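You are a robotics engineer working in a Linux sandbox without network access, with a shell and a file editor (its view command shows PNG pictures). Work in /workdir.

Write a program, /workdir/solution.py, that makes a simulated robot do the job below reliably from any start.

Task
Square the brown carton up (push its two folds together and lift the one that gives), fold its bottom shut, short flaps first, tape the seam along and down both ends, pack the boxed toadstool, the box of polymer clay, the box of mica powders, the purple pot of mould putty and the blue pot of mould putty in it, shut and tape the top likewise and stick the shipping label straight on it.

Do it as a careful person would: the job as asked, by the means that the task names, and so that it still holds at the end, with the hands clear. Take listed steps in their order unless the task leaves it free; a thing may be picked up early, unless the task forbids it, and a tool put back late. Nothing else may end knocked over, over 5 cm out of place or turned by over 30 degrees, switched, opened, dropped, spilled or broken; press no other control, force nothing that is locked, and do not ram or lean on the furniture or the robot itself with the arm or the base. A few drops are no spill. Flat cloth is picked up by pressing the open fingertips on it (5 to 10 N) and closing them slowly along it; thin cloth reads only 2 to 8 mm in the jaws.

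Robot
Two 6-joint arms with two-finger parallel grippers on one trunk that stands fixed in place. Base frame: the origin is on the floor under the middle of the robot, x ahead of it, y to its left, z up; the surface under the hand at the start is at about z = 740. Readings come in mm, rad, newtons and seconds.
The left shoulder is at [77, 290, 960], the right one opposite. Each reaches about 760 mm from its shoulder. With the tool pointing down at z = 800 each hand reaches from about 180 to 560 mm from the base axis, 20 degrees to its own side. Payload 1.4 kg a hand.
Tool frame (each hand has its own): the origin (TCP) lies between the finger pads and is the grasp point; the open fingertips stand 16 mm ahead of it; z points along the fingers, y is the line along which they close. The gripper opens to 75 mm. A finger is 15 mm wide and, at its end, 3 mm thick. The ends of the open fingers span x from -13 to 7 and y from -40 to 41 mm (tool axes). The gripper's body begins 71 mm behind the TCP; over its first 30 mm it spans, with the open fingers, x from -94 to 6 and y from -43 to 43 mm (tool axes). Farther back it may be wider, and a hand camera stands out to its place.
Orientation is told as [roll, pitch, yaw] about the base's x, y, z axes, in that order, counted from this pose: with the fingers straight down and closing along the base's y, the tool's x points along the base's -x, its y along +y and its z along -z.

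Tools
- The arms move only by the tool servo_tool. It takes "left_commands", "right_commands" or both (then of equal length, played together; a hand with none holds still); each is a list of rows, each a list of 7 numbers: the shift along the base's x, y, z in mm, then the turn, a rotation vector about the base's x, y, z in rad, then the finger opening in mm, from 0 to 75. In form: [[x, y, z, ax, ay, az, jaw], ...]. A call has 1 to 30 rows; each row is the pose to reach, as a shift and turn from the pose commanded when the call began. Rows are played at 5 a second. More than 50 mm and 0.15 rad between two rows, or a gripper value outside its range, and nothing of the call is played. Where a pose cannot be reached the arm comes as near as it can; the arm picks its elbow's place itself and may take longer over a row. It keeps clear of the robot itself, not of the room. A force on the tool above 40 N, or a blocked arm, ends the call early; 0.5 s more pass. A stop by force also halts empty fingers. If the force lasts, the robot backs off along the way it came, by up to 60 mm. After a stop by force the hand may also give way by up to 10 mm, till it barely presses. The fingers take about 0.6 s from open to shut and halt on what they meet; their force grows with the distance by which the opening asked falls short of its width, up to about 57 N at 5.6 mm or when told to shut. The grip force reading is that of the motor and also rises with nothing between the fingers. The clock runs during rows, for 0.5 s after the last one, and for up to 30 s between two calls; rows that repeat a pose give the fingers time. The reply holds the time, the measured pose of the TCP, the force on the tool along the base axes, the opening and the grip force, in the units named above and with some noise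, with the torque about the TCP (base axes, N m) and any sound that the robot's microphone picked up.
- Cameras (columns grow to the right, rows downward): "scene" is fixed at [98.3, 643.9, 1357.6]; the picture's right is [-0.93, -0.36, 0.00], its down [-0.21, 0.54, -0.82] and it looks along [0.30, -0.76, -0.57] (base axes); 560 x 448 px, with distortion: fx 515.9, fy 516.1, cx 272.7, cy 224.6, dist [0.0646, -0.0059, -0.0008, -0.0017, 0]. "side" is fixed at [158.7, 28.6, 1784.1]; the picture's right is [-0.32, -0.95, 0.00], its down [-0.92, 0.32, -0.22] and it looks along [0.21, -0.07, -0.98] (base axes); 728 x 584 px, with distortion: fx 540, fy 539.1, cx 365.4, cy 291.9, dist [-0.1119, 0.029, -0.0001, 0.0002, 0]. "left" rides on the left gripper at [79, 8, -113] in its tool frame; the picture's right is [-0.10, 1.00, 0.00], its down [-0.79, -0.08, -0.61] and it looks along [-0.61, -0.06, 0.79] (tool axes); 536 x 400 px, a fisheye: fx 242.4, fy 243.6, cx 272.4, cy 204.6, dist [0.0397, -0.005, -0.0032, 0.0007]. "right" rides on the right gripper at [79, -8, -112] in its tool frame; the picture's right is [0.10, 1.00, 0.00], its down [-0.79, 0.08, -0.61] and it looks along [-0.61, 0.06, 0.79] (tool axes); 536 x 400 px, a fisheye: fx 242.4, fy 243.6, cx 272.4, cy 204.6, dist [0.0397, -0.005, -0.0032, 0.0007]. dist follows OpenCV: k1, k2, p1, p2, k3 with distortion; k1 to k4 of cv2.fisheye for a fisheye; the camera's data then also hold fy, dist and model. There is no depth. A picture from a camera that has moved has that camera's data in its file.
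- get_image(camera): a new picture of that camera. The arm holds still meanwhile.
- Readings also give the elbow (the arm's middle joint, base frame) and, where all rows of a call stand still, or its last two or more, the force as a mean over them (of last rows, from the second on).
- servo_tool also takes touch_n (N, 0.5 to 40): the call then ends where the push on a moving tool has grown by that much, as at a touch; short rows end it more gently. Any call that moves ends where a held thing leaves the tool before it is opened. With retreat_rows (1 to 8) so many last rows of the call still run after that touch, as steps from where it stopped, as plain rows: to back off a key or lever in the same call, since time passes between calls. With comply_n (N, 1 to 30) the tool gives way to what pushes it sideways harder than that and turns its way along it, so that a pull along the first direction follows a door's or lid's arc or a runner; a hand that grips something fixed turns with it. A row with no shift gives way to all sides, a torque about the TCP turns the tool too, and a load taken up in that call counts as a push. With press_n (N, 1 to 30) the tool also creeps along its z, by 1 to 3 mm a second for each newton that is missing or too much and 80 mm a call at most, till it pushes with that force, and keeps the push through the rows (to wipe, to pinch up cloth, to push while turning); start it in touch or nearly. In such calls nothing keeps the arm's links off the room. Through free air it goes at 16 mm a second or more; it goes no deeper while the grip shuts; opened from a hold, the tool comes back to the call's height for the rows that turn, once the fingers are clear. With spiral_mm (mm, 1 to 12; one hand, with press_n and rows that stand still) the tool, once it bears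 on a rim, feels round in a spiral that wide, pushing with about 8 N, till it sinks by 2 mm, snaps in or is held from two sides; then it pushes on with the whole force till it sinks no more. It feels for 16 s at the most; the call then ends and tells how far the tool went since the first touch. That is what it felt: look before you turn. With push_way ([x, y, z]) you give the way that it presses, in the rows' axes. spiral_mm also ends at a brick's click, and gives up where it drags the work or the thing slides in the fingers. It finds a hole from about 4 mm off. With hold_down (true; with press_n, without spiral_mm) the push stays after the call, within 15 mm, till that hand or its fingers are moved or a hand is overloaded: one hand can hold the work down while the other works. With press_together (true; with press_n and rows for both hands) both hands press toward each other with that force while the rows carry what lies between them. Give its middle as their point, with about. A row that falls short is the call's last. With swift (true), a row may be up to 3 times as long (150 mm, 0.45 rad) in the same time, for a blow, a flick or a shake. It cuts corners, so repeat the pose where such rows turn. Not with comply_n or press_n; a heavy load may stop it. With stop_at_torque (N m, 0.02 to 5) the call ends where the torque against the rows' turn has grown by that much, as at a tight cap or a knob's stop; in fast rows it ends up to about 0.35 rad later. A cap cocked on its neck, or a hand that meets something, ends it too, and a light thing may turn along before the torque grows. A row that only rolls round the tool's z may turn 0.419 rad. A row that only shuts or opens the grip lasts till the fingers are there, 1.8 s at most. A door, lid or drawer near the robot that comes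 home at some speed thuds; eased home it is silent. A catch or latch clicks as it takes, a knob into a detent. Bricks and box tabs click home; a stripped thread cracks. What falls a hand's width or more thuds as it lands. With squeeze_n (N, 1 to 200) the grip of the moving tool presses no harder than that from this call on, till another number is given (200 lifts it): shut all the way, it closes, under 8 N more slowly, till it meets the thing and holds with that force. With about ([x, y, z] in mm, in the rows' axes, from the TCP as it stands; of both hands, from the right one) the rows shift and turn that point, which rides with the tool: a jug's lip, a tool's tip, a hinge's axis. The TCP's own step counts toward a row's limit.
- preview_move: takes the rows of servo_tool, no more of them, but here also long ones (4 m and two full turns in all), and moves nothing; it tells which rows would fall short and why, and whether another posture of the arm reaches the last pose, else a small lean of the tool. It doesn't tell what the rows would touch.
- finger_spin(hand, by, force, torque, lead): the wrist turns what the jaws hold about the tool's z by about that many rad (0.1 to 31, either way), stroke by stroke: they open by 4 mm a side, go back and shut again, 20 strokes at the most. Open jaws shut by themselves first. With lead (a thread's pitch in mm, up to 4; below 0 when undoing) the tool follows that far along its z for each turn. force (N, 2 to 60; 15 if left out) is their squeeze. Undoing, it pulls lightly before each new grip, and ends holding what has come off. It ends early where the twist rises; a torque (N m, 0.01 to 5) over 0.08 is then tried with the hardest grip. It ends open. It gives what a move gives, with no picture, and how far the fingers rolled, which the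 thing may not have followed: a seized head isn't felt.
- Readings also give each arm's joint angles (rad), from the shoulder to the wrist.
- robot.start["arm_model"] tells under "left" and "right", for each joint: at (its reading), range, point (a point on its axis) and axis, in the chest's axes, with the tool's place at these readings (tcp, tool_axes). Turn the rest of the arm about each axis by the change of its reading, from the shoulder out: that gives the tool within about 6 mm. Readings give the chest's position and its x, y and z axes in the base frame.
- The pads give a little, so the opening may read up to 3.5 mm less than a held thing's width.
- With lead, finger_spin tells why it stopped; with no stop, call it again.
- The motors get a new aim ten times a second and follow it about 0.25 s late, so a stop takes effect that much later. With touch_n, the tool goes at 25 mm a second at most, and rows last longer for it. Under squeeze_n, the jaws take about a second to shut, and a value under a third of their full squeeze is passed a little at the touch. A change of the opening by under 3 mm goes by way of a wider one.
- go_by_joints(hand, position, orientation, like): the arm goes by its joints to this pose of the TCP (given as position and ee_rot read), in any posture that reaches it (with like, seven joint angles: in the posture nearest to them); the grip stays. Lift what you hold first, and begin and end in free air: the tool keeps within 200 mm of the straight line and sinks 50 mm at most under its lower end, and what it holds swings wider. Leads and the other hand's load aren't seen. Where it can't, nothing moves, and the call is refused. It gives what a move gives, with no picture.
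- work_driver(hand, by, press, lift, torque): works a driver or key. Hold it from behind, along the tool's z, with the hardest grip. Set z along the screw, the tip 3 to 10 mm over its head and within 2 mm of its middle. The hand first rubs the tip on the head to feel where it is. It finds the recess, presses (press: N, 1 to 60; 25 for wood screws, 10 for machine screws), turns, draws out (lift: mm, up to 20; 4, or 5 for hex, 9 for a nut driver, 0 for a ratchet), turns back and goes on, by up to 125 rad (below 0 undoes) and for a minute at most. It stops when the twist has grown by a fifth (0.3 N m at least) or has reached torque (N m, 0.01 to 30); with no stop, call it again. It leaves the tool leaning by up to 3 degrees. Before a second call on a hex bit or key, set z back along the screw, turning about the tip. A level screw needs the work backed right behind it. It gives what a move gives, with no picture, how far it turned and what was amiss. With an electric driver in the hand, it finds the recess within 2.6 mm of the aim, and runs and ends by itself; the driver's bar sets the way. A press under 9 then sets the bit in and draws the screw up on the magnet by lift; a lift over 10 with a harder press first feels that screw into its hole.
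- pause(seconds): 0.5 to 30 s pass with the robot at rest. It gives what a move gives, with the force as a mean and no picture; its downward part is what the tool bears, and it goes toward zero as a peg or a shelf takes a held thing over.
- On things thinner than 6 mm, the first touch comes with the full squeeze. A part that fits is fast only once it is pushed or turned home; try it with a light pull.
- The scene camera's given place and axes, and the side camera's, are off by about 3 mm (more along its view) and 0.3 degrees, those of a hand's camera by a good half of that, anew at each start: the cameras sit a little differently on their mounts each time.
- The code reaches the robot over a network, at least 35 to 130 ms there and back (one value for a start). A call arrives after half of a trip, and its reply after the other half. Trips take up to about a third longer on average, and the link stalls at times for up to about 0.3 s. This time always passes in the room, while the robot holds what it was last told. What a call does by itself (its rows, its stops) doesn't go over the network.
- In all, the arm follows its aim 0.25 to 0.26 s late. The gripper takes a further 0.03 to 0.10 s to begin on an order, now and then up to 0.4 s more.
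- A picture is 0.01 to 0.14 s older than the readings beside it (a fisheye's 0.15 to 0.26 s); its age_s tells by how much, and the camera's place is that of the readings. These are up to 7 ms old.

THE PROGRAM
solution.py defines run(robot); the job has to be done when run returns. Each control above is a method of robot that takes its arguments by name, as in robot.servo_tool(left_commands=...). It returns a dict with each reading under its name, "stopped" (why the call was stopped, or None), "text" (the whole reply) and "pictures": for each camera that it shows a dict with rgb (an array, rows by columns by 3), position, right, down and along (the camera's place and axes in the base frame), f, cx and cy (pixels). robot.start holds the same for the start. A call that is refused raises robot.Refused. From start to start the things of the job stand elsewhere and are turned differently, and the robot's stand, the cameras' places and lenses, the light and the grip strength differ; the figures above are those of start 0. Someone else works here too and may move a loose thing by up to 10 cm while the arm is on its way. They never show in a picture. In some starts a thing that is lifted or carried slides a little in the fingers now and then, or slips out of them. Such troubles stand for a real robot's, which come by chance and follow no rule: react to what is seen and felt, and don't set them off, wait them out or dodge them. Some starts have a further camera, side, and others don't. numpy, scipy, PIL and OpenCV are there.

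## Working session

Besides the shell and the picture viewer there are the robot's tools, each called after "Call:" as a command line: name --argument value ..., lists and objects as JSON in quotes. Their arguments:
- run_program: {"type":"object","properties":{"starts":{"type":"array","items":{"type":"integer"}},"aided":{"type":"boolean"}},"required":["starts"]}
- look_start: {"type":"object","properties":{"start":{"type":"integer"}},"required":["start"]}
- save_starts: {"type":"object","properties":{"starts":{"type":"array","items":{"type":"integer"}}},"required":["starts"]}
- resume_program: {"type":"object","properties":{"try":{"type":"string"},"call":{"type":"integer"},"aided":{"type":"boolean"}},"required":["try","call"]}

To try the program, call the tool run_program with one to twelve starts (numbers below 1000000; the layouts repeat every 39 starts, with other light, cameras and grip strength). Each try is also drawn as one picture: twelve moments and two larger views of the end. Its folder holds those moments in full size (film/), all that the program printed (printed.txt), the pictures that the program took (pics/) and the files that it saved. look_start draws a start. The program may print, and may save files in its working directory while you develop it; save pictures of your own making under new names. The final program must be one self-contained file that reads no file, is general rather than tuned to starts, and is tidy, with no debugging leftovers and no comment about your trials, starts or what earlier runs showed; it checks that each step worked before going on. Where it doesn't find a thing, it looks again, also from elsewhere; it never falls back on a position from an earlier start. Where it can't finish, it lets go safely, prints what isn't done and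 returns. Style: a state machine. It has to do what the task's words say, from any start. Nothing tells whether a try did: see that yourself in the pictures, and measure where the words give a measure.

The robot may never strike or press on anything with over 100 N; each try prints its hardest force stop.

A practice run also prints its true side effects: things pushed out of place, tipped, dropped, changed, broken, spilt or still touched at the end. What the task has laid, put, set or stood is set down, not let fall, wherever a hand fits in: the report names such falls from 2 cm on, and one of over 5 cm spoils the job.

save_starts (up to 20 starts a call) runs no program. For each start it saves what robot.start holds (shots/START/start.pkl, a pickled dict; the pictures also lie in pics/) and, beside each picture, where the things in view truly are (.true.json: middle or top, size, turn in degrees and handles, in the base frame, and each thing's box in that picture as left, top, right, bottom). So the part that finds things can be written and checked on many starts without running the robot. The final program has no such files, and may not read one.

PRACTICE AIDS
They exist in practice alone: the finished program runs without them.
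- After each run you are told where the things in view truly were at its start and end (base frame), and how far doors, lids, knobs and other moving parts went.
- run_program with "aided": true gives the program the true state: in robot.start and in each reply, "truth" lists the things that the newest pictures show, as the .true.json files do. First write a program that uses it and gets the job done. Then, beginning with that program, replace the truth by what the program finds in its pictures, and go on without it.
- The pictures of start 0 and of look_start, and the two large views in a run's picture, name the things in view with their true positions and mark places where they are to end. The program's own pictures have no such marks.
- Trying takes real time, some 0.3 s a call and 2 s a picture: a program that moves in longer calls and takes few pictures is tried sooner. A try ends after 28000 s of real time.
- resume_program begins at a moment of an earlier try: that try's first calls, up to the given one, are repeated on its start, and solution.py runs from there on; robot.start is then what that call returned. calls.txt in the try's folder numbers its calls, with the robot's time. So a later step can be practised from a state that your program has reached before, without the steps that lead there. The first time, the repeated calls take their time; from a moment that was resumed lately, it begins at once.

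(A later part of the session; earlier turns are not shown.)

```bash
cd /workdir && sed -n 431,870p src/50_job.py
```

```text
        for angle in (136, 75, 30, 0):
            p, _, bent = tip(angle)
            axes.insert(0, self.choose(arm, p, ANY_WAY, 0, (), bent.looks(), holder.balls(),
                                       liking=2 * likeness(ANY_WAY, axes[0]) if axes else 0))
        angles = np.linspace(min(getattr(carton, k), 40) - 22, 136, 14)
        axes = Slerp((angles[0], 55, 100, 136), Rotation.from_matrix(axes))(angles).as_matrix()
        points, pushes, bents = zip(*map(tip, angles))
        self.go(arm, points[0], axes[0], 0)
        self.rig.move({arm: [(p, R, None, push) for p, R, push in zip(points, axes, pushes)],
                       holder: [(None, turn(Z, (bent.corner - carton.corner) * (held == RIGHT)) @ holder.R, None,
                                 push * vec(-0.7, -0.7, 0) - 2 * Z) for bent, push in zip(bents, pushes)]}, speed=50)
        snap(self, "bent")  # DEBUG
        self.rig.move({arm: [(p, R, None, NO_PUSH) for p, R in zip(points, axes)][:5:-1], holder: [pushing(NO_PUSH)]}, speed=70)
        self.carton = tip(76)[2]
        self.stand_back(arm)
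        self.rig.move({holder: jaws(50) + [(holder.p + 45 * Z,)]})
        return self.inspect

    def fold_long_flaps(self):
        """Shuts the long flaps over the short ones; ends with the left hand holding both down."""
        carton, left, right, move = self.carton, self.left, self.right, self.rig.move
        top, t, n = carton.frame()

        self.stand_back(left)
        right.steer(TIP)
        if max(carton.far, carton.near) < 25:
            between = top - 32 * carton.across - 13 * Z
            R = self.choose(right, [between, between + 45 * Z], closing_along(carton.side(LEFT)[1], 3), 75,
                            [carton.flap(FAR, a) for a in (0, 20, 40)] + [carton.flap(NEAR)])
            self.go(right, between + 45 * Z, R, 75)
            self.confirm(carton, left)
            move({right: [(between, None, None, -3 * Z)]}, speed=40)
        snap(self, "pressed")  # DEBUG

        angles = np.linspace(carton.far, 60, 5)
        left.steer(PAD)
        corner = np.array([carton.on_flap(FAR, a, 62)[0] + 93 * t for a in angles])
        turns = np.array([turn(-t, a) for a in angles])
        choices = closing_along(n, 5)
        R = self.choose(left, corner, choices, 6, [carton.flap(NEAR, a) for a in (0, 20, 40, 60)], carton.body(),
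                        right.balls(), turns, -0.5 * choices[:, :, 2] @ t)
        self.go(left, corner[0] - 45 * turns[0] @ R[:, 2], turns[0] @ R, 45)
        move({left: [(corner[0],), ()] + jaws(0)}, speed=50)
        check_grip(left, "flap", 1, 6)
        move({left: [(corner[i], turns[i] @ R, None, -(i + 1) * Z) for i in range(1, 5)]}, speed=50)
        if right.push.any():
            move({right: [(right.p + 45 * Z - 10 * n, None, None, NO_PUSH)]})
        snap(self, "far")  # DEBUG

        self.carton = replace(carton, left=88, right=88, far=60)
        hinge = carton.on_flap(FAR, 0, 0)[0]
        left.steer(PAD + left.R.T @ (hinge - left.p))
        plough = ((-112, 58, 0, 0), (-95, 58, 3, 1), (-80, 56, 6, 2), (-60, 53, 6, 3), (-35, 48, 5, 4), (-22, 30, 4, 6),
                  (-20, 15, 2, 8), (-20, 3, 0, 10))
        way = [(top + out * n + up * Z, None, None, ahead * n - down * Z) for out, up, ahead, down in plough]
        choices = np.array([tool_axes(-Z + lean * n, x=-n) for lean in (0.2, 0.3, 0.4, 0.5)])
        self.go(right, way[0][0], self.choose(right, [w[0] for w in way], choices, 0, liking=-choices[:, :, 2] @ n), 0)
        move({right: way[1:], left: [pushing(-4 * Z - ahead * n) for _, _, ahead, _ in plough[1:]]}, speed=50)
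        snap(self, "near")  # DEBUG
        left.steer(PAD)
        eased = carton.on_flap(FAR, 35, 62)[0] + 93 * t
        move({right: [pushing(-13 * Z)], left: [(eased, turn(-t, 35) @ R, None, NO_PUSH), *jaws(20), (eased + 40 * t,)]},
             speed=50)

        self.carton = replace(carton.shut(), far=max(carton.far, 34))
        left.steer(TIP)
        angles = (25, 45, 60, 75, 90)
        way = [carton.on_flap(FAR, a, 66 - a / 8, 5) for a in angles]
        points = np.array([p for p, _ in way]) - 24 * n + 65 * t
        choices = closing_along(n)
        R = self.choose(left, points, choices, 45, (), carton.body(), right.balls(), liking=-choices[:, 2, 2])
        self.go(left, points[0] + 25 * Z, R, 45)
        move({left: [(p, None, None, -normal * (a - 25) / 10) for p, (_, normal), a in zip(points, way, angles)]}, speed=50)
        move({left: [pushing(-9.5 * Z)], right: [pushing(NO_PUSH), (right.p + 40 * Z - 50 * n - 40 * t,)]})
        self.carton = carton.shut()
        self.stand_back(right)
        self.carton = self.confirm(self.carton, right)
        if min(self.carton.far, self.carton.near) < 78:
            raise Trouble("the long flaps do not lie flat")
        self.carton = self.carton.shut()
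        return self.tape

    # ------------------------------------------------------------ carrying

    def take(self, arm, thing, p, R):
        """Grips the gun or an item at a point, from above, and lifts it."""
        point, axes = (p - thing.origin) @ thing.axes, thing.axes.T @ R
        arm.steer(PAD)
        self.go(arm, p + 55 * Z, R, min(75, thing.width + thing.leeway))
        thing = self.confirm(thing, arm)
        self.note(thing)
        self.rig.move({arm: [(thing.at(point), thing.axes @ axes), ()] + jaws(0)}, speed=55)
        check_grip(arm, thing.name, thing.width - 7, thing.width + 7)
        arm.carry(thing, point, axes)
        self.rig.move({arm: [(arm.p + 55 * Z,)]}, speed=60)

    def lay(self, arm, goal, p=None, R=None):
        """Sets down what a hand carries, with the grip at a point or else as it was taken."""
        move, inside = self.rig.move, goal.level > TABLE
        if p is None:
            p, R = goal.at(arm.load.point), goal.axes @ arm.load.axes
        above = [(p + height * Z, R) for height in ((195, 110, 50) if inside else (55,))]
        arm.steer(PAD)
        self.go(arm, *above[0], 0, speed=150)
        check_grip(arm, goal.name, 8, 75)
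        if inside:
            self.confirm(self.carton, self.rig.other(arm))
        for path, speed in ((above, 70), ([(p,), ()], 35)):
            move({arm: path}, speed)
            if arm.pose()[0][2] - arm.p[2] > (45 if speed < 70 and self.visits["recover"] > 2 else 14):
                move({arm: above[::-1]}, 50)
                raise Trouble(f"something is in the way of the {goal.name}")
        snap(self, "put", (arm.side,))  # DEBUG
        arm.load = Load()
        self.note(goal)
        move({arm: jaws(min(75, arm.width + (11 if inside else goal.leeway))) + [(p + 30 * Z,)]}, speed=35)
        move({arm: above[::-1]})

    # ------------------------------------------------------------ the tape gun

    def see_load(self, arm, *arms):
        """Measures how the gun or the label has settled in the fingers."""
        (p, R), load = arm.pose(), arm.load
        posture = R @ load.axes.T
        x, y, level = p - posture @ load.point
        held = locate([replace(load.thing, x=x, y=y, heading=0, level=level, posture=posture)], self.eyes.look(*arms),
                      [self.table, self.carton], 0.3, level=5, pitch=5, roll=5, x=5, y=5, heading=5)
        if not held:
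            raise Trouble(f"the {load.thing.name} has slipped")
        p, R = arm.pose()
        print("  in hand", held.at(load.point) - p, np.degrees(rotvec(posture.T @ held.axes)))  # DEBUG
        arm.carry(load.thing, (p - held.origin) @ held.axes, held.axes.T @ R)

    def park_gun(self):
        """Lays the gun out of the way, turned so that the wrist can take it as taping needs."""
        arm, flat = self.right, self.carton
        arm.steer(PAD)
        places = [Gun(*self.table.at(vec(ahead, -aside, 0))[:2], heading)
                  for ahead in range(80, 320, 20) for aside in (785, 810) for heading in range(0, 91, 5)]
        balls, axes = np.array([gun.at(Gun.balls[:, :3]) for gun in places]), np.array([gun.axes for gun in places])
        strokes = np.array([gun.at(Gun.GRIP + np.outer((0, 55), Z)) for gun in places])
        score = np.min([gaps(balls, Gun.balls[:, 3], self.around(self.gun) + flat.blocks()).min(-1) / 50,
                        *[arm.rate(strokes, axes[:, None] @ grip, 65, TRUNK + self.around(self.gun)) / 0.6
                          for grip in (PLAIN_GRIP, TAPING_GRIP)]], 0)
        best = (np.minimum(score, 1) - norm(balls - self.gun.at(Gun.balls[:, :3])).mean(-1) / 1000).argmax()
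        print("  park %.2f" % score[best], show(self.gun), show(places[best]))  # DEBUG
        self.take(arm, self.gun, self.gun.at(Gun.GRIP), self.gun.axes @ PLAIN_GRIP)
        self.gun_home = self.gun_home or self.gun
        self.lay_gun(places[best])
        self.parked = True
        return self.inspect

    def lay_gun(self, goal):
        self.lay(self.right, goal)
        self.gun = self.confirm(goal, self.right)

    def return_gun(self):
        gun, home = self.gun, self.gun_home
        if home and not gun.close_to(home):
            self.take(self.right, gun, gun.at(Gun.GRIP), gun.axes @ PLAIN_GRIP)
            self.lay_gun(home)
        return self.finish

    def tape(self):
        """Rolls one strip up one end, along the seam and down the other end, while the left hand steadies the carton."""
        carton, left, right, move = self.carton, self.left, self.right, self.rig.move
        top, t, n = carton.frame()
        self.take(right, self.gun, self.gun.at(Gun.GRIP), self.gun.axes @ TAPING_GRIP)
        move({right: [(right.p + 40 * Z,)]})

        def roller(along, up, ahead=0.0, down=0.0):
            tilt = np.interp(along, (-60, 95, 130, 165), (85, 41, 41, 55))
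            nose = -t * cos(tilt) - Z * sin(tilt)
            axes = np.column_stack([nose, np.cross(nose, n), -n])
            return top + along * t + up * Z, axes @ right.load.axes, None, ahead * t - down * Z

        def roll(*steps, speed=30):
            """Tells whether the roller got there and tape was heard to come off the roll."""
            self.rig.heard = ""
            move({right: [roller(*step) for step in steps], left: [pushing(-9.5 * Z - 0.4 * step[2] * t) for step in steps]}, speed)
            snap(self, "roll%d,%d,%d" % tuple(np.array([t, n, Z]) @ (right.pose()[0] - top)))  # DEBUG
            return "rip" in self.rig.heard and norm(right.pose()[0] - right.p) < 18

        middle, choices = top + 10 * t + 5 * Z, closing_along(n, 3)
        left.steer(TIP)
        R = self.choose(left, middle, choices, 45, (), carton.body(), liking=-choices[:, 2, 2])
        if not left.push.any():
            self.go(left, middle + 30 * Z, R, 45)
        move({left: [(middle, R), pushing(-9.5 * Z)]}, speed=40)
        p, R, *_ = roller(-150, -60)
        self.go(right, p + R @ right.load.axes.T @ (Gun.GRIP - Gun.ROLLER), R, 0, speed=150)
        self.see_load(right, right)
        right.steer(PAD + (Gun.ROLLER - right.load.point) @ right.load.axes)
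        if not roll((-140, -62, 0), (-120, -62, 0), (-117, -62, 5), (-117, -62, 5), (-117, -6, 5, -0.7)):
            raise Trouble("the tape does not take")
        roll((-115, 4, 3, -0.5), (-108, 11, 1.3), (-98, 12, 0.7, 1.5), (-90, 13, 0.7, 6), (-60, 13, 0.7, 6))
        move({left: [pushing(NO_PUSH), (left.p + 30 * Z + 20 * t,)]})
        passing = [right.balls(right.angles(*roller(along, 13)[:2])) for along in range(-60, 125, 20)]
        beside = top + 50 * t + 58 * n + 5 * Z
        R = self.choose(left, beside, ANY_WAY, 0, (), carton.body(), all_of(passing), liking=-0.5 * ANY_WAY[:, 2, 2])
        self.go(left, beside + 25 * Z, R, 0)
        move({left: [(beside,), pushing(-9.5 * Z)]}, speed=50)
        along = roll((10, 13, 0.6, 6), (85, 12, 0.5, 6), (97, 12, 0.5, 5), speed=40)
        roll((102, 11, 0.5, 4), (108, 10, 0.5, 1.5))
        for urge in (0.3, 1, 2, 3):
            roll((118, 4, urge, 0.7), (120, -8, urge, 0.4 + urge / 3))
            if right.pose()[0][2] < top[2] - 3:
                break
        depth = min(right.pose()[0][2] - top[2], -10)
        if roll((118, depth, -1, 1), (118, depth - 6, -5, 1), (118, -62, -5, 0.7)) and along:
            self.taped.add(carton.roll)
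        move({right: [roller(124, -62), roller(165, -30), roller(165, 50)], left: [pushing(-9.5 * Z)]}, speed=60)
        move({left: [pushing(NO_PUSH), (left.p + 40 * Z + 30 * n,)]})
        self.lay_gun(self.gun)
        return self.inspect

    def convey(self, goal, *way):
        """Takes the carton between two fingertips on its end walls, and leads them through places (carton, across, up)."""
        start, paths = self.carton, {}
        middles = np.array([carton.origin + across * carton.frame()[2] + up * Z for carton, across, up in way])
        turns = np.array([turn(Z, carton.heading - start.heading) for carton, *_ in way])
        swept = Block(BROWN, start.origin, (217, 320, 580), turn(Z, start.heading))
        for arm in self.rig.arms:
            outs = arm.sign * turns @ start.axes[:, 0]
            tips = middles + 112 * outs
            arm.steer(TIP)
            R = self.choose(arm, tips, ANY_WAY, 0, turns=turns,
                            liking=arm.rate(tips[:1], ANY_WAY[:, None], 0, (), [swept]) - 0.6 * ANY_WAY[:, 2, 2])
            self.go(arm, tips[0] + 23 * outs[0], R, 0)
            paths[arm] = [(tips[0],), *[(p, M @ R, None, -4 * out) for p, M, out in zip(tips, turns, outs)],
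                          (), pushing(NO_PUSH), (tips[-1] + 30 * outs[-1],)]
        self.confirm(start, *self.rig.arms)
        self.rig.move(paths, speed=30)
        self.carton = goal
        return self.inspect

    def place_carton(self):
        """Brings the carton back to where the hands can work on it."""
        start, goal = self.carton, replace(self.carton, **self.site())
        up = start.middle[2] - TABLE + 15
        return self.convey(goal, (start, 0, up), (start, 0, up + 8), (goal, 0, up + 8), (goal, 0, up))

    def turn_over(self):
        """Lifts the carton from below and beside its middle so that it rolls over, and rolls it upright on the table."""
        start = self.carton
        goal = Carton(roll=UPRIGHT, corner=start.corner, **self.site())
        return self.convey(goal, (start, -35, 85), (start, -25, 110), (start, -10, 135), *[(start, -10, 160)] * 6,
                           (goal, -50, 160), (goal, -50, 136), (goal, 0, 130), (goal, 35, 112), (goal, 45, 88))

    # ------------------------------------------------------------ packing

    def flare_flaps(self):
        """Pulls opposite flaps apart, which makes room for a hand between them."""
        for pair in ((FAR, NEAR), (LEFT, RIGHT)):
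            carton, paths, others = self.carton, {}, None
            self.stand_back(self.left)
            for arm, k in zip((self.right, self.left), pair[::-1]):
                arm.steer(TIP)
                aside = 35 * arm.sign * carton.axes[:, 0] * (k in (FAR, NEAR))
                (first, _), (touch, _), (last, out) = (carton.on_flap(k, a, 56, -7) for a in (getattr(carton, k) + 18, getattr(carton, k), -30))
                stroke = np.array([first + 35 * Z, first, last]) + aside
                R = self.choose(arm, stroke, ANY_WAY, 0, (), carton.with_flap(k, -45).looks(), others, liking=-ANY_WAY[:, 2, 2])
                others = all_of(arm.balls(arm.angles(p, R), 0) for p in stroke)
                self.go(arm, stroke[0], R, 0)
                paths[arm] = [(stroke[1],), (touch + aside,), (stroke[2], None, None, 4 * out), (), (),
                              (stroke[1], None, None, NO_PUSH), (stroke[0],)]
            self.confirm(carton, *self.rig.arms)
            self.rig.move(paths, speed=40)
            self.carton = carton.with_flap(pair[0], -14).with_flap(pair[1], -14)
        return self.inspect

    def plan_slots(self):
        """Places along and across the carton, in the order of packing."""
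        clay, toadstool, mica = sorted((item for item in self.items if not item.round), key=lambda item: item.size[0])
        pots = sorted((item for item in self.items if item.round), key=lambda item: norm(item.top - self.right.base))
        return {clay.name: (-66, 33), toadstool.name: (-61, -32), mica.name: (45, -26),
                pots[0].name: (70, 34), pots[1].name: (5, 35)}

    def grips(self, arm, item, taking, but=None):
        """For each of HOLDS on an item, the best pose of a hand and its rating."""
        inside = item.level > TABLE
        blocks = self.carton.looks() + ([b for thing in self.packed for b in thing.blocks()] if inside else self.room(but))
        offs = (0,) if item.round else (-14, -7, 0, 7, 14) if taking else (-4, 0, 4)
        yaws = [a + b for a in (0, 180) for b in ((0,) if not item.round else range(-20, 21, 5) if inside else range(0, 180, 15))]
        yaw, off, side = np.radians([(item.heading + a, b, c) for a in yaws for b in offs for c in (-15, -8, 0, 8, 15)]).T
        axes = about(2, yaw + off) @ about(0, side) @ about(1, -np.radians(HOLDS[:, :1])) @ DOWN
        points = item.top - 10 * Z + HOLDS[:, 1:, None] * (0 if item.round else item.size[0]) * about(2, yaw)[:, :, 0]
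        strokes = points.reshape(-1, 1, 3) + np.outer((0, 35, 70, 110) if inside else (0, 55), Z)
        other = self.rig.other(arm)
        score = arm.rate(strokes, axes.reshape(-1, 1, 3, 3), item.width + (7 if inside else 20), blocks, (),
                         None if inside else [part[-9:] for part in other.balls(other.angles(*other.aside))]).reshape(len(HOLDS), -1)
        score = np.minimum(score + 0.2 * inside, 0.9) - (0.3 if inside else 1) * abs(side) - abs(off)
        best = np.arange(len(HOLDS)), score.argmax(1)
        return score[best], list(zip(points[best], axes[best]))

    def transfer_plan(self, arm, takes, puts):
        """The best pair of grips to take an item and to set it down; it may be tilted a little in between."""
        tilt, shift = np.moveaxis(abs(HOLDS[:, None] - HOLDS), -1, 0)
        score = (np.minimum.outer(takes[0], puts[0]) + 0.2 * np.add.outer(takes[0], puts[0])) / 1.4 - (tilt / 22) ** 2 - 50 * shift
        i, j = np.unravel_index(score.argmax(), score.shape)
        return Transfer(score[i, j], arm, takes[1][i], puts[1][j])

    def free_spots(self, item, arm):
        """Free places on the table for an item, the handiest for an arm first."""
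        x, y = np.mgrid[200:640:15, -380:380:15].reshape(2, -1)
        spots = np.column_stack([x, y, np.full(x.shape, TABLE + 20)])
        free = gaps(spots, 0, self.around(item) + self.carton.blocks())
        good = (free > item.size[0] / 2 + 30) & (self.table.margin(spots) > 45)
        spots, cost = spots[good], (abs(norm((spots - arm.base)[:, :2]) - 400) - 2 * np.minimum(free, 110))[good]
        cost += 3 * np.maximum(norm((spots - self.rig.other(arm).base)[:, :2]) - 580, 0)
        for _ in range(8):
            if len(spots):
                spot = spots[cost.argmin()]
                spots, cost = (part[norm(spots - spot) > 50] for part in (spots, cost))
                for a in (0,) if item.round else (0, -45, 45, 90):
                    yield replace(item, x=spot[0], y=spot[1], heading=bearing(spot - arm.base) + a)

    def way_in(self, item, slot):
        """Where to put an item next and how: into its slot, or else where a hand can take it anew for that."""
        arms = self.rig.arms
        takes, puts = ({arm: self.grips(arm, thing, thing is item, item) for arm in arms} for thing in (item, slot))
        best = max((self.transfer_plan(arm, takes[arm], puts[arm]) for arm in arms), key=lambda plan: plan.score)
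        packer, goal, worth = max(arms, key=lambda arm: puts[arm][0].max()), slot, best.score + 0.25
        for spot in self.free_spots(item, packer):
            if worth > min(0.55, puts[packer][0].max()):
                break
            second = self.transfer_plan(packer, self.grips(packer, spot, True, item), puts[packer])
            for arm in arms:
                if min(second.score, takes[arm][0].max()) > worth:
                    first = self.transfer_plan(arm, takes[arm], self.grips(arm, spot, False, item))
                    if min(first.score, second.score) > worth:
                        best, goal, worth = first, spot, min(first.score, second.score)
        if worth < -0.5:
            raise Trouble(f"no grip takes the {item.name} into the carton")
        return best, goal

    def pack(self):
        """Puts the next item into its slot, or else to where it can be taken for that."""
        item = next(item for name in self.slots for item in self.items if item.name == name)
        (along, across), (top, t, n) = self.slots[item.name], self.carton.frame()
        x, y, _ = top + along * t + across * n
        plan, goal = self.way_in(item, replace(item, x=x, y=y, heading=self.carton.heading, level=TABLE + 8))
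        print(item.name, plan.arm.side, "%.2f" % plan.score, goal.top, plan.take[1][:, 2], plan.put[1][:, 2])  # DEBUG
        self.take(plan.arm, item, *plan.take)
        self.lay(plan.arm, goal, *plan.put)
        self.note(self.see(goal, self.eyes.look(plan.arm), 0.4) or goal)
        return self.inspect

    # ------------------------------------------------------------ the label

    def label_goals(self):
        """The label along the middle of the top, either way round."""
        x, y, level = self.carton.frame()[0] + 2 * Z
        return [Label(x, y, self.carton.heading + angle, level) for angle in (180, 0)]

    def label_hold(self, goal):
        """The pose in which the left hand holds the label down."""
        self.left.steer(TIP)
        n = self.carton.frame()[2]
        p = goal.at(28 * X) + 12 * n
        return p, self.choose(self.left, [p, p + 30 * Z], ANY_WAY, 0, (), self.carton.body(),
                              liking=-ANY_WAY[:, :, 2] @ (0.6 * n + 0.5 * Z))

    def rate_laying(self, goal, points, axes):
        """Rates pinches on the label, given in its frame, for laying it down and sliding off it."""
        strokes = goal.at(points[:, None] + [(30, 0, 100), (0, 0, 6), (-30, 0, 14)])
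        axes, holder = goal.axes @ LABEL_DIP @ axes[:, None], self.left.balls(self.left.angles(*self.label_hold(goal)), 0)
        return np.minimum(self.right.rate(strokes[:, :1], axes, 0, self.room()),
                          self.right.rate(strokes[:, 1:], axes, 8, self.room(), self.carton.body(), holder))

    def take_label(self):
        """Pinches the label's free end and peels it off the printer."""
        arm = self.right
        printer = self.printer = self.find(self.printer)
        label = Label(printer.x, printer.y, printer.heading, TABLE + 75)
        yaw, pitch, side = np.mgrid[-75:76:5, 5:30:4, -1:2:2].reshape(3, -1)
        axes = np.array([tool_axes(turn(Z, a) @ turn(Y, b) @ X, y=s * Z) for a, b, s in zip(yaw, pitch, side)])
        points = np.column_stack([-42 - 3 * abs(sin(yaw)), -14 * sin(yaw), 0 * yaw])
        strokes = label.at(np.stack([points - 45 * axes[:, :, 2] * (1, 1, 0), points, points + 80 * Z], 1))
        arm.steer(TIP)
        score = np.minimum(arm.rate(strokes, label.axes @ axes[:, None], 50, self.room(printer) + self.carton.blocks()),
                           np.max([self.rate_laying(goal, points, axes) for goal in self.label_goals()], 0))
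        best = (np.minimum(score, 0.7) - abs(yaw) / 200 - abs(pitch - 20) / 100).argmax()
        print("  label %.2f" % score[best], yaw[best], pitch[best], side[best])  # DEBUG
        self.stand_back(self.left)
        self.go(arm, strokes[best, 0], label.axes @ axes[best], 50)
        p = strokes[best, 1] + self.confirm(printer, arm).origin - printer.origin
        self.rig.move({arm: [(p,), ()] + jaws(0) + [(p + 90 * Z,)]}, speed=35)
        snap(self, "peeled", ("right", "scene"))  # DEBUG
        arm.carry(label, points[best], turn(Y, -LABEL_DROOP) @ axes[best])
        return self.lay_label

    def lay_label(self):
        """Lets the label's far end down first, and holds it with a fingertip while the fingers slide off the near end."""
        left, right, move = self.left, self.right, self.rig.move
        right.steer(TIP)
        point, axes = right.load.point * (1, 1, 0), turn(Y, LABEL_DROOP) @ right.load.axes
        goal = max(self.label_goals(), key=lambda goal: self.rate_laying(goal, point[None], axes[None])[0])
        u, end, R = goal.axes[:, 0], goal.at(point) + 5 * Z, goal.axes @ LABEL_DIP @ axes
        self.go(right, end + 30 * u + 105 * Z, R, 0, speed=150)
        self.see_load(right, left, right)
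        held = right.pose()[1] @ right.load.axes.T
        R = turn(Z, bearing(goal.axes[:, 1]) - bearing(held[:, 1])) @ R
        move({right: [(None, R), (end + 22 * u + 60 * Z,), (end + 10 * u + 40 * Z,), (end + 3 * u + 20 * Z,), (end,)]}, speed=30)
        snap(self, "laid", ("right", "scene"))  # DEBUG
        self.label, right.load = goal, Load()
        p, R = self.label_hold(goal)
        self.go(left, p + 30 * Z, R, 0)
        move({left: [(p + 2 * Z,), pushing(-6 * Z)]}, speed=40)
        move({right: jaws(8) + [(end - 30 * u + 8 * Z,)]}, speed=20)
        move({left: [pushing(NO_PUSH), (p + 30 * Z,)]})
        snap(self, "out", ("right", "scene"))  # DEBUG
        return self.inspect

    def smooth_label(self):
        """Rubs the label down from its middle to both ends, with two fingertips side by side."""
        label = self.see(self.label, self.eyes.look(*self.rig.arms))
        if not label:
            self.label = None
            raise Trouble("the label is not on the carton")
        self.label, arm, choices = label, self.right, closing_along(label.axes[:, 1], 3)
        arm.steer(TIP)
        ends = label.at(np.outer((50, -50), X) + 2 * Z)
        R = self.choose(arm, ends, choices, 50, (), self.carton.body(), liking=-choices[:, 2, 2])
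        self.go(arm, label.at(30 * Z), R, 16)
        for jaw in (16, 52):
            for end in ends:
                self.rig.move({arm: [(label.at(15 * Z), None, jaw), (label.at(2 * Z),), pushing(-4 * Z), (end,),
                                     pushing(NO_PUSH), (end + 15 * Z,)]}, speed=50)
                snap(self, "rubbed")  # DEBUG
        self.smoothed = True
        return self.inspect


def run(robot):
    Job(robot).run()
```

```bash
cd /workdir && cat dev/debug.py dev/slow.py dev/sub.py; cat sm.sh all.sh; ls dev; grep -n "" runs/067_start3/log.txt | sed -n '1,400p' | grep -v "^[0-9]*:  *[0-9]* [0-9.]*s" | cut -c1-220 | tail -75
```

```text
import pickle, time, sys, base64, zlib, io
np.set_printoptions(precision=1,suppress=True,linewidth=200)
TRUTH={}; HEARD=[]; JOB=[None]; COUNT=[0]; DRY=False; CAMS=('scene',); SUPPORT=[]; SCORES={}; HYBRID=False; FRESH={}; LINES=[]
_print=print
def print(*a):
    if DRY: return _print(*a)
    with open('log.txt','a') as f: _print(*a,file=f)
def note(rig,reply,rows):
    if max(r[2] for r in rows)>.9: HEARD.append('strain %.2f'%max(r[2] for r in rows)); DRY and print(HEARD.pop(),sys._getframe(3).f_code.co_name,sys._getframe(3).f_lineno)
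    HEARD.extend(l[7:] if l.startswith('heard') else l[:12]+l[-130:] for l in reply['text'].split('\n') if l.startswith(('heard','right hand','left hand','stopped')))
LIM=False
def rated(arm,score,R,points,turns,jaw,blocks,touched):
    if score<.3 and LIM:
        P=np.reshape(points,(-1,3))
        for p,M in zip(P,np.broadcast_to(turns@R,(len(P),3,3))): print('   z',M[:,2],'slack %.2f'%arm.slack(arm.angles(p,M)),len(blocks)); limits(arm,p,M,jaw,blocks+list(touched))
    if score<.3: print('  tight',sys._getframe(2).f_code.co_name,sys._getframe(2).f_lineno,arm.side,'%.2f'%score)
def upd(r):
    seen={}
    for t in r.get('truth',[]):
        n=t['name'].replace('brown carton ','')
        if n in seen and 'pot' in n: n+='2'
        seen[n]=t
    for n in ('right wall','back wall'):
        if n in seen and 'left wall' not in seen: seen['left wall']={'now':seen[n]['now'] if n[0]=='r' else 180-seen[n]['now']}
    for n,t in seen.items():
        if n.startswith(('box','pot','leaflet','label printer')) and 'centre' in t and t['centre'][2]<900:
            W=TRUTH.setdefault('where',{}).setdefault(n.rstrip('2'),[]); d=min([norm(vec(*t['centre'])-w) for w in W],default=0)
            if not W or d>3: W.append(vec(*t['centre']))
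            if 3<d<70: HEARD.append('MOVED %s %d'%(n.split()[-1],d))
    TRUTH.update(seen); FRESH.update(seen); return seen
def gauge(t):
    a,b=TRUTH.get('gauge',{'g':(t,t)})['g']; p=b.at((t.origin-a.origin)@a.axes)
    return replace(t,x=p[0],y=p[1],heading=t.heading+b.heading-a.heading)
def truly(guess,T=FRESH):
    if DRY: return guess
    if isinstance(guess,Gun) and 'red tape gun' in T and guess.level==TABLE:
        g=T['red tape gun']; p=vec(*g['centre'])+turn(Z,g['yaw'])@vec(37,9,0); return gauge(Gun(p[0],p[1],g['yaw']))
    if isinstance(guess,Printer) and 'shipping label' in T:
        l=T['shipping label']; return gauge(Printer(*l['centre'][:2],l['yaw']+90))
    if isinstance(guess,Label) and 'shipping label' in T:
        l=T['shipping label']; return gauge(Label(*l['centre'][:2],l['yaw']+90,l['centre'][2]))
    if isinstance(guess,Flat) and 'brown carton' in T:
        c=T['brown carton']; m=vec(*c['centre'])-turn(Z,c['yaw']+180)@X*75; return gauge(Flat(m[0],m[1],(c['yaw']+180)%360))
    if isinstance(guess,Carton) and 'brown carton' in TRUTH:
        T=TRUTH; c=T['brown carton']; k=replace(guess,x=0,y=0,heading=(c['yaw']+180)%360,corner=T['left wall']['now'])
        if abs(c['tilt']-min(k.roll,360-k.roll))>10: return None
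        m=vec(*c['centre'])+76.5*k.across*(-1 if k.roll>=180 else 1)
        end=' top flap' if k.roll>=180 else ' bottom flap'; names=('left','right')+(('front','back') if k.roll>=180 else ('back','front'))
        return gauge(replace(k,x=m[0],y=m[1],**{s:T.get(n+end,{'now':0})['now'] for s,n in zip(SIDES,names)}))
    if isinstance(guess,Item):
        c=[gauge(replace(guess,x=t['centre'][0],y=t['centre'][1],heading=guess.heading if guess.round else t['yaw'],level=t['centre'][2]-t['size'][2]/2)) for n,t in T.items() if 'size' in t and n.rstrip('2') in guess.name]
        return min(c,key=lambda t:norm(t.origin-guess.origin)) if c else None
def delta(a,b):
    if not(a and b): return '-'
    v=[a.x-b.x,a.y-b.y,(a.heading-b.heading+90)%180-90]+([getattr(a,k)-getattr(b,k) for k in('corner',*SIDES)] if isinstance(a,Carton) and isinstance(b,Carton) else [a.level-b.level])
    return '('+','.join('%d'%round(x) for x in v)+')'
def show(k):
    return '%s%d(%d,%d,%d)c%d[%d,%d,%d,%d]'%('r',*np.round([k.roll,k.x,k.y,k.heading,k.corner,k.left,k.right,k.far,k.near])) if isinstance(k,Carton) else '(%d,%d,%d)'%(k.x,k.y,k.heading) if k else '-'
def heard():
    s='+'.join(HEARD).replace(', ',''); HEARD.clear(); return '' if DRY else s
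def surveyed(job,views,support):
    open('survey.pkl','wb').write(pack_state((job,[v.raw for v in views],TRUTH),1))
    TRUTH.pop('gauge',0); t=truly(job.carton,TRUTH)
    if t: TRUTH['gauge']={'g':(t,job.carton)}
    print('survey',show(job.carton),delta(job.carton,t),'%.2f'%(support[:,0]/support[:,1].clip(1)).min(),*[delta(k,truly(k,TRUTH)) for k in job.things()[1:]],heard()); print('  ',*LINES); LINES.clear()
_View=View.__init__
def _init(s,camera,rgb,q,balls): _View(s,camera,rgb,q,balls); s.raw=(camera,rgb,q,balls)
View.__init__=_init
_look=Eyes.look
RENDER=False
def look(s,*a,**k): FRESH.clear(); return [] if DRY and not RENDER else _look(s,*a,**k)
Eyes.look=look
_locate=locate
def locate(guesses,views,scenery=(),share=.5,**k):
    thing=guesses[0]
    if DRY and not RENDER: return thing
    if len(views)>8:
        SUPPORT.clear(); got=_locate(guesses,views,scenery,share,**k); LINES.append(SUPPORT[0]); return got
    t=truly(thing) if not k else None; SUPPORT.clear()
    got=_locate(guesses,views,scenery,share,**k)
    if got and not k and type(got)!=type(thing) or isinstance(got,Carton) and got.roll!=thing.roll: t=truly(got)
    open(f'v{COUNT[0]:03d}.pkl','wb').write(pack_state(dict(guess=thing,truth=t,got=got,k=k,scenery=scenery,views=[v.raw for v in views]),1))
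    f=sys._getframe(1)
    while f.f_code.co_name in('see','<genexpr>','<listcomp>'): f=f.f_back
    print(COUNT[0],f.f_code.co_name,thing.name.split()[-1 if 'pot' not in thing.name else 0],show(t or got),'guess',delta(thing,t or got),'err',delta(got,t) if got else 'NONE',*SUPPORT,heard()); COUNT[0]+=1
    return got
def snap(job,tag,cams=None,save=False):
    if DRY: return {}
    FRESH.clear()
    for c in cams or CAMS:
        r=job.rig.robot.get_image(camera=c)
        cv2.imwrite(f's{COUNT[0]:03d}_{tag.rstrip("0123456789,-")}_{c}.png',r['pictures'][c]['rgb'][...,::-1])
    seen=FRESH; c=seen.get('brown carton')
    print(COUNT[0],tag,' '.join('%s=%.0f'%(''.join(w[0] for w in n.split()[:2]),t['now']) for n,t in sorted(seen.items()) if abs(t.get('now',0))>2.5 and n not in('back wall','right wall')), ('(%d,%d,%d|%d,%d)'%(*c['centre'],c['yaw']+180,c['tilt'])) if c else '', *['%s(%d,%d,%d)w%.0f'%(a.side[0],*np.round(a.pose()[0]-a.p),a.width) for a in job.rig.arms],heard())
    COUNT[0]+=1
    return seen
class Counted:
    def __init__(s,robot,n,first):
        s._r=robot; s.n=n; s.start={**first,**robot.start}; s.Refused=robot.Refused; s.time=0
    def __getattr__(s,k):
        f=getattr(s._r,k)
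        def g(*a,**kw):
            s.n+=1; r=f(*a,**kw); s.time=r.get('time',s.time)
            if k=='get_image': upd(r)
            return r
        return g
def pack_state(o,level=6):
    class P(pickle.Pickler):
        def persistent_id(s,x):
            if isinstance(x,Counted): return 'robot'
            if isinstance(x,type) and x.__module__==Job.__module__: return x.__name__
    b=io.BytesIO(); P(b).dump(o); return zlib.compress(b.getvalue(),level)
def unpack_state(data,robot=None):
    class U(pickle.Unpickler):
        def persistent_load(s,k): return robot if k=='robot' else globals()[k]
    return U(io.BytesIO(zlib.decompress(data))).load()
def checkpoint(job,name):
    n=job.rig.robot.n; print('CK',n,name,'t=%d'%job.rig.robot.time)
    if not DRY: open(f'ck_{n}.pkl','wb').write(pack_state((job,name,n,TRUTH,COUNT[0])))
def begin(robot):
    robot=Counted(robot,0,{})
    if 'STATE' in globals():
        job,name,robot.n,T,COUNT[0]=unpack_state(base64.b64decode(STATE),robot); TRUTH.update(T)
    else:
        upd(robot.start); job=Job(robot); name='survey'
    JOB[0]=job
    return job,name
def troubled(job,e):
    import traceback; print('TROUBLE',[(f.name,f.lineno) for f in traceback.extract_tb(e.__traceback__)[1:]],heard(),*LINES); LINES.clear(); snap(job,'trouble')
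def stepped(job,state):
    name=state.__name__ if state else None
    if name!='inspect': checkpoint(job,name)
    if name==LAST or name=='recover' and (DRY or job.visits['recover']>=MAXREC): return None
    return state
def run(robot):
    job,name=begin(robot); job.visits['recover']=0
    if (FIRST or name)!='survey': Job.survey=getattr(Job,FIRST or name)
    job.run()
def limits(arm,p,R,jaw,blocks,rise=(0,)):
    out=[]
    for h in rise:
        c,r=arm.balls(arm.angles(p+h*Z,R),jaw); w=arm.room_wanted(); hb=arm.hand_balls(jaw)
        for j,b in enumerate(blocks):
            g=b.distance(c)-r; i=(g/w).argmin(); out.append((round(g[i]/w[i],2),round(g[i],1),h,b.colour,j,hb[i].round().tolist() if i<len(hb) else i-len(hb)))
    print('   limits',*[str(o).replace('np.float64','') for o in sorted(out,key=lambda o:o[0])[:3]])
_move=Rig.move
def move(self,paths,*a,**k):
    if sys._getframe(1).f_code.co_name in SLOW:
        n=max(map(len,paths.values()))
        for i in range(n):
            w={arm:[p[min(i,len(p)-1)]] for arm,p in paths.items()}
            _move(self,w,*a,**k)
            if i==n-1 or any(p[min(i+1,len(p)-1)] is not w[arm][0] for arm,p in paths.items()): snap(JOB[0],'w%d'%i)
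    else: _move(self,paths,*a,**k)
Rig.move=move
_go=Job.go
def go(self,*a,**k):
    _go(self,*a,**k)
    if {sys._getframe(i).f_code.co_name for i in (1,2)}&set(SLOW): snap(self,'go')
Job.go=go
def sub(f,a,b,n=1):
    import glob
    f=glob.glob('/workdir/src/%s*.py'%f)[0] if f.isdigit() else '/workdir/'+f
    s=open(f).read(); assert s.count(a)>=1,('missing',a); assert n==0 or s.count(a)==n,('count',s.count(a),a); open(f,'w').write(s.replace(a,b))
def method(f,name,text):
    import glob,re
    f=glob.glob('/workdir/src/%s*.py'%f)[0]; s=open(f).read()
    m=list(re.finditer(r'^( *)def %s\(.*?(?=^\1(?:def |@|# ---|class )|^\S|\Z)'%name,s,re.S|re.M)); assert len(m)==1,(name,len(m)); m=m[0]
    old=m.group(0); open(f,'w').write(s[:m.start()]+(text.strip('\n')+old[len(old.rstrip('\n')):] if text else '')+s[m.end():])
#!/bin/bash
# one-paragraph summary of each log
for d in /workdir/runs/$1*; do echo "== ${d##*/}"; grep -E "^CK|^[a-z_]+: |^Not done|^The job|^survey|tight" $d/log.txt | grep -v "tight fold_long" | sed -E 's/^CK ([0-9]+) (fold_)?([a-zA-Z_]+) t=.*/\3@\1/; s/^([a-z_]+: .*)/[[\1]]/; s/_flaps?@/@/; s/(Not done.{30}).*/\1/' | tr -s ' \n' ' ' | cut -c1-1500; echo; done
#!/bin/bash
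# dry run on all synthetic layouts
cd /workdir; python3 dev/dry.py syn/0?.pkl > /tmp/d0.txt 2>&1 & python3 dev/dry.py syn/1?.pkl > /tmp/d1.txt 2>&1; wait
cat /tmp/d0.txt /tmp/d1.txt | grep -v -E "^CK|gun in hand${V:+|$V}" | tr -s ' ' | tr '\n' ';' | sed 's/== syn\//\n/g; s/.pkl//g; s/tight //g'
a10.py
a11.py
a2.py
a3.py
a4.py
a5.py
a6.py
a7.py
a8.py
a9.py
b1.py
b2.py
b3.py
b4.py
c.py
cal2.py
cam.py
collect.py
dbg.py
debug.py
dry.py
e1.py
e10.py
e11.py
e12.py
e13.py
e14.py
e15.py
e16.py
e17.py
e18.py
e19.py
e2.py
e20.py
e21.py
e22.py
e23.py
e24.py
e25.py
e3.py
e4.py
e5.py
e6.py
e7.py
e8.py
e9.py
f1.py
f2.py
f3.py
g1.py
g2.py
g3.py
g4.py
g5.py
g6.py
kin.py
ld.py
m.py
off.py
old_job.py
rig.py
slow.py
sub.py
syn.py
true_eyes.py
x.py
x_label2.py
83:CK 542 pack t=903
84:blue pot of mould putty right 0.81 [459.4 -63.  790. ] [-0.  -0.1 -1. ] [ 0.2  0.2 -1. ]
85:76 confirm blue (256,55,60) guess (1,-1,0,0) err (0,0,0,0) 54/76/3% 
86:77 confirm carton r270(434,-89,130)c88[-13,-12,-7,-6] guess (1,0,-1,-1,-1,0,1,-2) err (1,-1,0,1,3,2,-1,0) 122/155/0% 
87:78 put bb=90 fb=90 ft=-7 lb=90 lw=88 rb=90 (496,-43,792|130,90) l(0,1,-1)w75 r(-1,1,0)w52 MOVED putty2 65
88:79 pack blue (461,-61,129) guess (-2,-2,0,4) err (-1,0,0,4) 51/64/0% MOVED toadstool 3+MOVED putty2 6
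89:80 find carton r270(435,-88,129)c88[-13,-12,-7,-6] guess (1,-1,0,-1,-1,0,1,-2) err (1,0,0,-1,1,0,1,-2) 314/423/0% 
90:CK 576 fold_short_flap t=957
91:81 confirm carton r270(435,-88,129)c88[-13,-12,-7,-6] guess (1,0,0,-1,1,0,1,-2) err (0,-1,0,-1,-1,0,-1,-2) 282/398/0% 
92:82 bent fb=90 ft=-7 lb=90 lt=130 lw=88 rt=-12 (496,-44,792|131,90) l(7,-5,6)w0 r(2,-3,-1)w3 
93:83 find carton r270(435,-91,131)c88[71,-12,-7,-6] guess (0,3,-2,2,5,0,1,-2) err (1,0,-1,0,-1,0,1,-2) 325/414/0% 
94:CK 595 fold_short_flap t=992
95:84 confirm carton r270(435,-91,131)c88[71,-12,-7,-6] guess (1,0,-1,0,-1,0,1,-2) err (1,1,-1,0,-1,0,1,-2) 270/348/0% 
96:85 bent bb=90 bt=-8 fb=90 ft=-7 lt=71 lw=88 rb=90 rt=130 (498,-44,792|130,90) l(0,1,0)w3 r(-3,-13,8)w0 MOVED putty2 3
97:86 find carton r270(436,-90,130)c88[71,70,-7,-6] guess (1,-2,0,2,-1,6,1,-2) err (1,0,-1,-1,-1,-2,1,-2) 309/414/0% 
98:CK 616 fold_long_flaps t=1037
99:87 confirm carton r270(436,-90,130)c88[71,70,-7,-6] guess (1,0,-1,-1,-1,-2,1,-2) err (1,-2,-1,-1,-3,-2,-1,-2) 171/206/0% 
100:88 pressed bb=90 bt=-6 fb=90 ft=-7 lb=90 lt=102 lw=88 rt=102 (498,-44,792|130,90) l(1,0,-2)w75 r(-3,-2,-1)w75 
101:  tight fold_long_flaps 1591 left -0.03
102:89 far bb=90 bt=-6 fb=90 ft=60 lb=90 lt=89 lw=88 rt=87 (499,-45,792|130,90) l(0,0,1)w3 r(0,-1,-3)w75 MOVED putty 4
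103:90 near bb=90 bt=90 fb=90 ft=60 lb=90 lt=90 lw=88 rt=90 (499,-45,792|130,90) l(0,0,0)w3 r(1,-1,-1)w0 
104:91 confirm carton r270(437,-91,130)c88[90,90,90,90] guess (0,1,-1,-1,0,0,0,0) err (0,2,-1,0,0,2,-4,-4) 131/174/0% 
105:CK 640 tape t=1085
106:92 confirm gun (394,-490,15) guess (0,0,0,0) err (0,0,0,0) 165/202/0% 
107:93 see_load gun (585,-224,0) guess (0,-1,-1,0) err - 67/102/8% 
108:  in hand [-0.2 -0.9  0. ] [-0.5  0.4 -0.3]
109:94 roll-118,4,-4 bt=90 ft=90 lt=90 lw=88 rt=90 (499,-45,792|130,90) l(-20,25,-2)w45 r(4,2,2)w22 ripsnapriprip
110:95 roll-60,1,13 bt=90 ft=90 lt=90 lw=88 rt=90 (499,-45,792|130,90) l(-20,24,-2)w45 r(1,0,1)w22 riprip
111:tape: a pose is out of reach
112:TROUBLE [('tape', 1748), ('move', 460), ('play', 503)] left hand ouand out of reachapproached as far as the arm can: row 5 (row 5: the arm would meet the other arm; short by 3.0 mm and 0.017 rad)
113:96 trouble bt=90 ft=90 lt=90 lw=88 rt=90 (499,-45,792|130,90) l(0,0,0)w45 r(1,0,1)w22 
114:CK 666 recover t=1132
115:97 put bt=90 ft=90 lt=90 lw=88 rt=90 (499,-45,792|130,90) l(1,-1,0)w75 r(-1,0,0)w22 snap
116:98 find carton r270(437,-91,130)c88[90,90,90,90] guess (0,2,-1,0,0,0,0,0) err (1,0,-1,-1,0,0,0,0) 258/300/0% 
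117:99 recover gun (394,-490,16) guess (0,0,-1,0) err (0,0,0,0) 107/147/0% 
118:100 find carton r270(437,-91,130)c88[90,90,90,90] guess (1,0,-1,-1,0,0,0,0) err (1,0,-1,-1,0,0,0,0) 268/301/0% 
119:CK 697 tape t=1172
120:101 confirm gun (394,-490,16) guess (0,0,0,0) err (0,0,0,0) 158/201/0% 
121:102 see_load gun (588,-223,0) guess (-1,-1,0,0) err - 66/98/7% 
122:  in hand [ 0.2 -0.5  0.1] [-0.   0.6 -0.3]
123:103 roll-115,3,-4 bt=90 ft=90 lt=90 lw=88 rt=90 (499,-45,792|130,90) l(-2,-2,0)w44 r(2,4,2)w22 ripsnapriprip
124:104 roll-61,0,14 bt=90 ft=90 lt=90 lw=88 rt=90 (499,-45,792|130,90) l(-2,-2,0)w44 r(1,-1,1)w22 riprip
125:tape: a pose is out of reach
126:TROUBLE [('tape', 1748), ('move', 460), ('play', 503)] left hand ouand out of reachapproached as far as the arm can: row 7 (row 7: the arm would meet the other arm; short by 9.0 mm and 0.017 rad)
127:105 trouble bt=90 ft=90 lt=90 lw=88 rt=90 (499,-45,792|130,90) l(0,0,0)w44 r(2,-1,1)w22 
128:CK 724 recover t=1216
129:106 put bt=90 ft=90 lt=90 lw=88 rt=90 (499,-44,792|130,90) l(-5,7,-17)w74 r(0,1,0)w22 snap
130:107 find carton r270(437,-90,130)c88[90,90,90,90] guess (1,-1,-1,-1,0,0,0,0) err (1,0,-1,-1,0,0,0,0) 257/299/0% 
131:108 recover gun (394,-489,16) guess (0,-1,0,0) err (0,0,0,0) 114/147/0% 
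132:109 find carton r270(437,-90,130)c88[90,90,90,90] guess (1,0,-1,-1,0,0,0,0) err (1,0,-1,-1,0,0,0,0) 261/299/0% 
133:CK 756 tape t=1255
134:110 confirm gun (394,-489,16) guess (0,0,0,0) err (0,0,0,0) 158/201/0% 
135:111 see_load gun (588,-226,0) guess (-2,-2,0,-2) err - 69/102/9% 
136:  in hand [ 0.6 -0.1  0.1] [-0.3  0.6  0.1]
137:112 roll-116,3,-4 bt=90 ft=90 lt=90 lw=88 rt=90 (499,-44,792|130,90) l(-8,6,-2)w44 r(3,3,1)w22 ripsnapriprip
138:113 roll-61,0,12 bt=90 ft=90 lt=90 lw=88 rt=90 (499,-44,792|130,90) l(-7,7,-2)w44 r(1,-1,0)w22 riprip
139:114 roll95,-1,11 bt=90 ft=90 lt=90 lw=88 rt=90 (499,-44,792|130,90) l(-4,3,0)w0 r(0,-2,-1)w22 ripriprip
140:115 roll108,0,11 bt=90 ft=90 lt=90 lw=88 rt=90 (499,-44,792|130,90) l(-5,3,-1)w0 r(0,1,2)w22 
141:116 roll124,0,-11 bt=90 ft=90 lt=90 lw=88 rt=90 (499,-44,792|130,90) l(-4,3,-1)w0 r(-2,4,-3)w22 
142:117 roll119,0,-64 bt=90 ft=90 lt=90 lw=88 rt=90 (499,-44,792|130,90) l(-5,3,0)w0 r(-1,0,-2)w22 ripripsnaprip
143:118 put bt=90 ft=90 lt=90 lw=88 rt=90 (499,-45,792|130,90) l(-7,7,-19)w0 r(-1,1,1)w22 snap
144:119 confirm gun (395,-488,16) guess (-1,-1,0,0) err (0,0,0,0) 169/206/0% 
145:120 find carton r270(437,-91,130)c88[90,90,90,90] guess (1,1,-1,-1,0,0,0,0) err (0,0,-1,-1,0,0,0,0) 248/302/0% 
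146:CK 815 take_label t=1360
147:121 find printer (680,-377,22) guess (0,0,-1,0) err (0,0,0,0) 347/379/0% 
148:  label 1.01 -25 21 1
149:122 confirm printer (680,-377,22) guess (0,0,0,0) err (0,0,-1,0) 252/276/0% 
150:123 peeled bt=90 ft=90 lt=90 lw=88 rt=90 (499,-45,792|130,90) l(-8,10,-22)w75 r(-1,0,-4)w0 
151:CK 836 lay_label t=1398
152:124 see_load label - guess - err NONE 25/102/24% 
153:lay_label: the label has slipped
154:TROUBLE [('lay_label', 1952), ('see_load', 1680)] 
155:125 trouble bt=90 ft=90 lt=90 lw=88 rt=90 (499,-45,792|130,90) l(-8,10,-22)w75 r(0,0,-1)w0 
156:CK 844 recover t=1408
157:Not done: sticking the label on, putting the tape gun back
```

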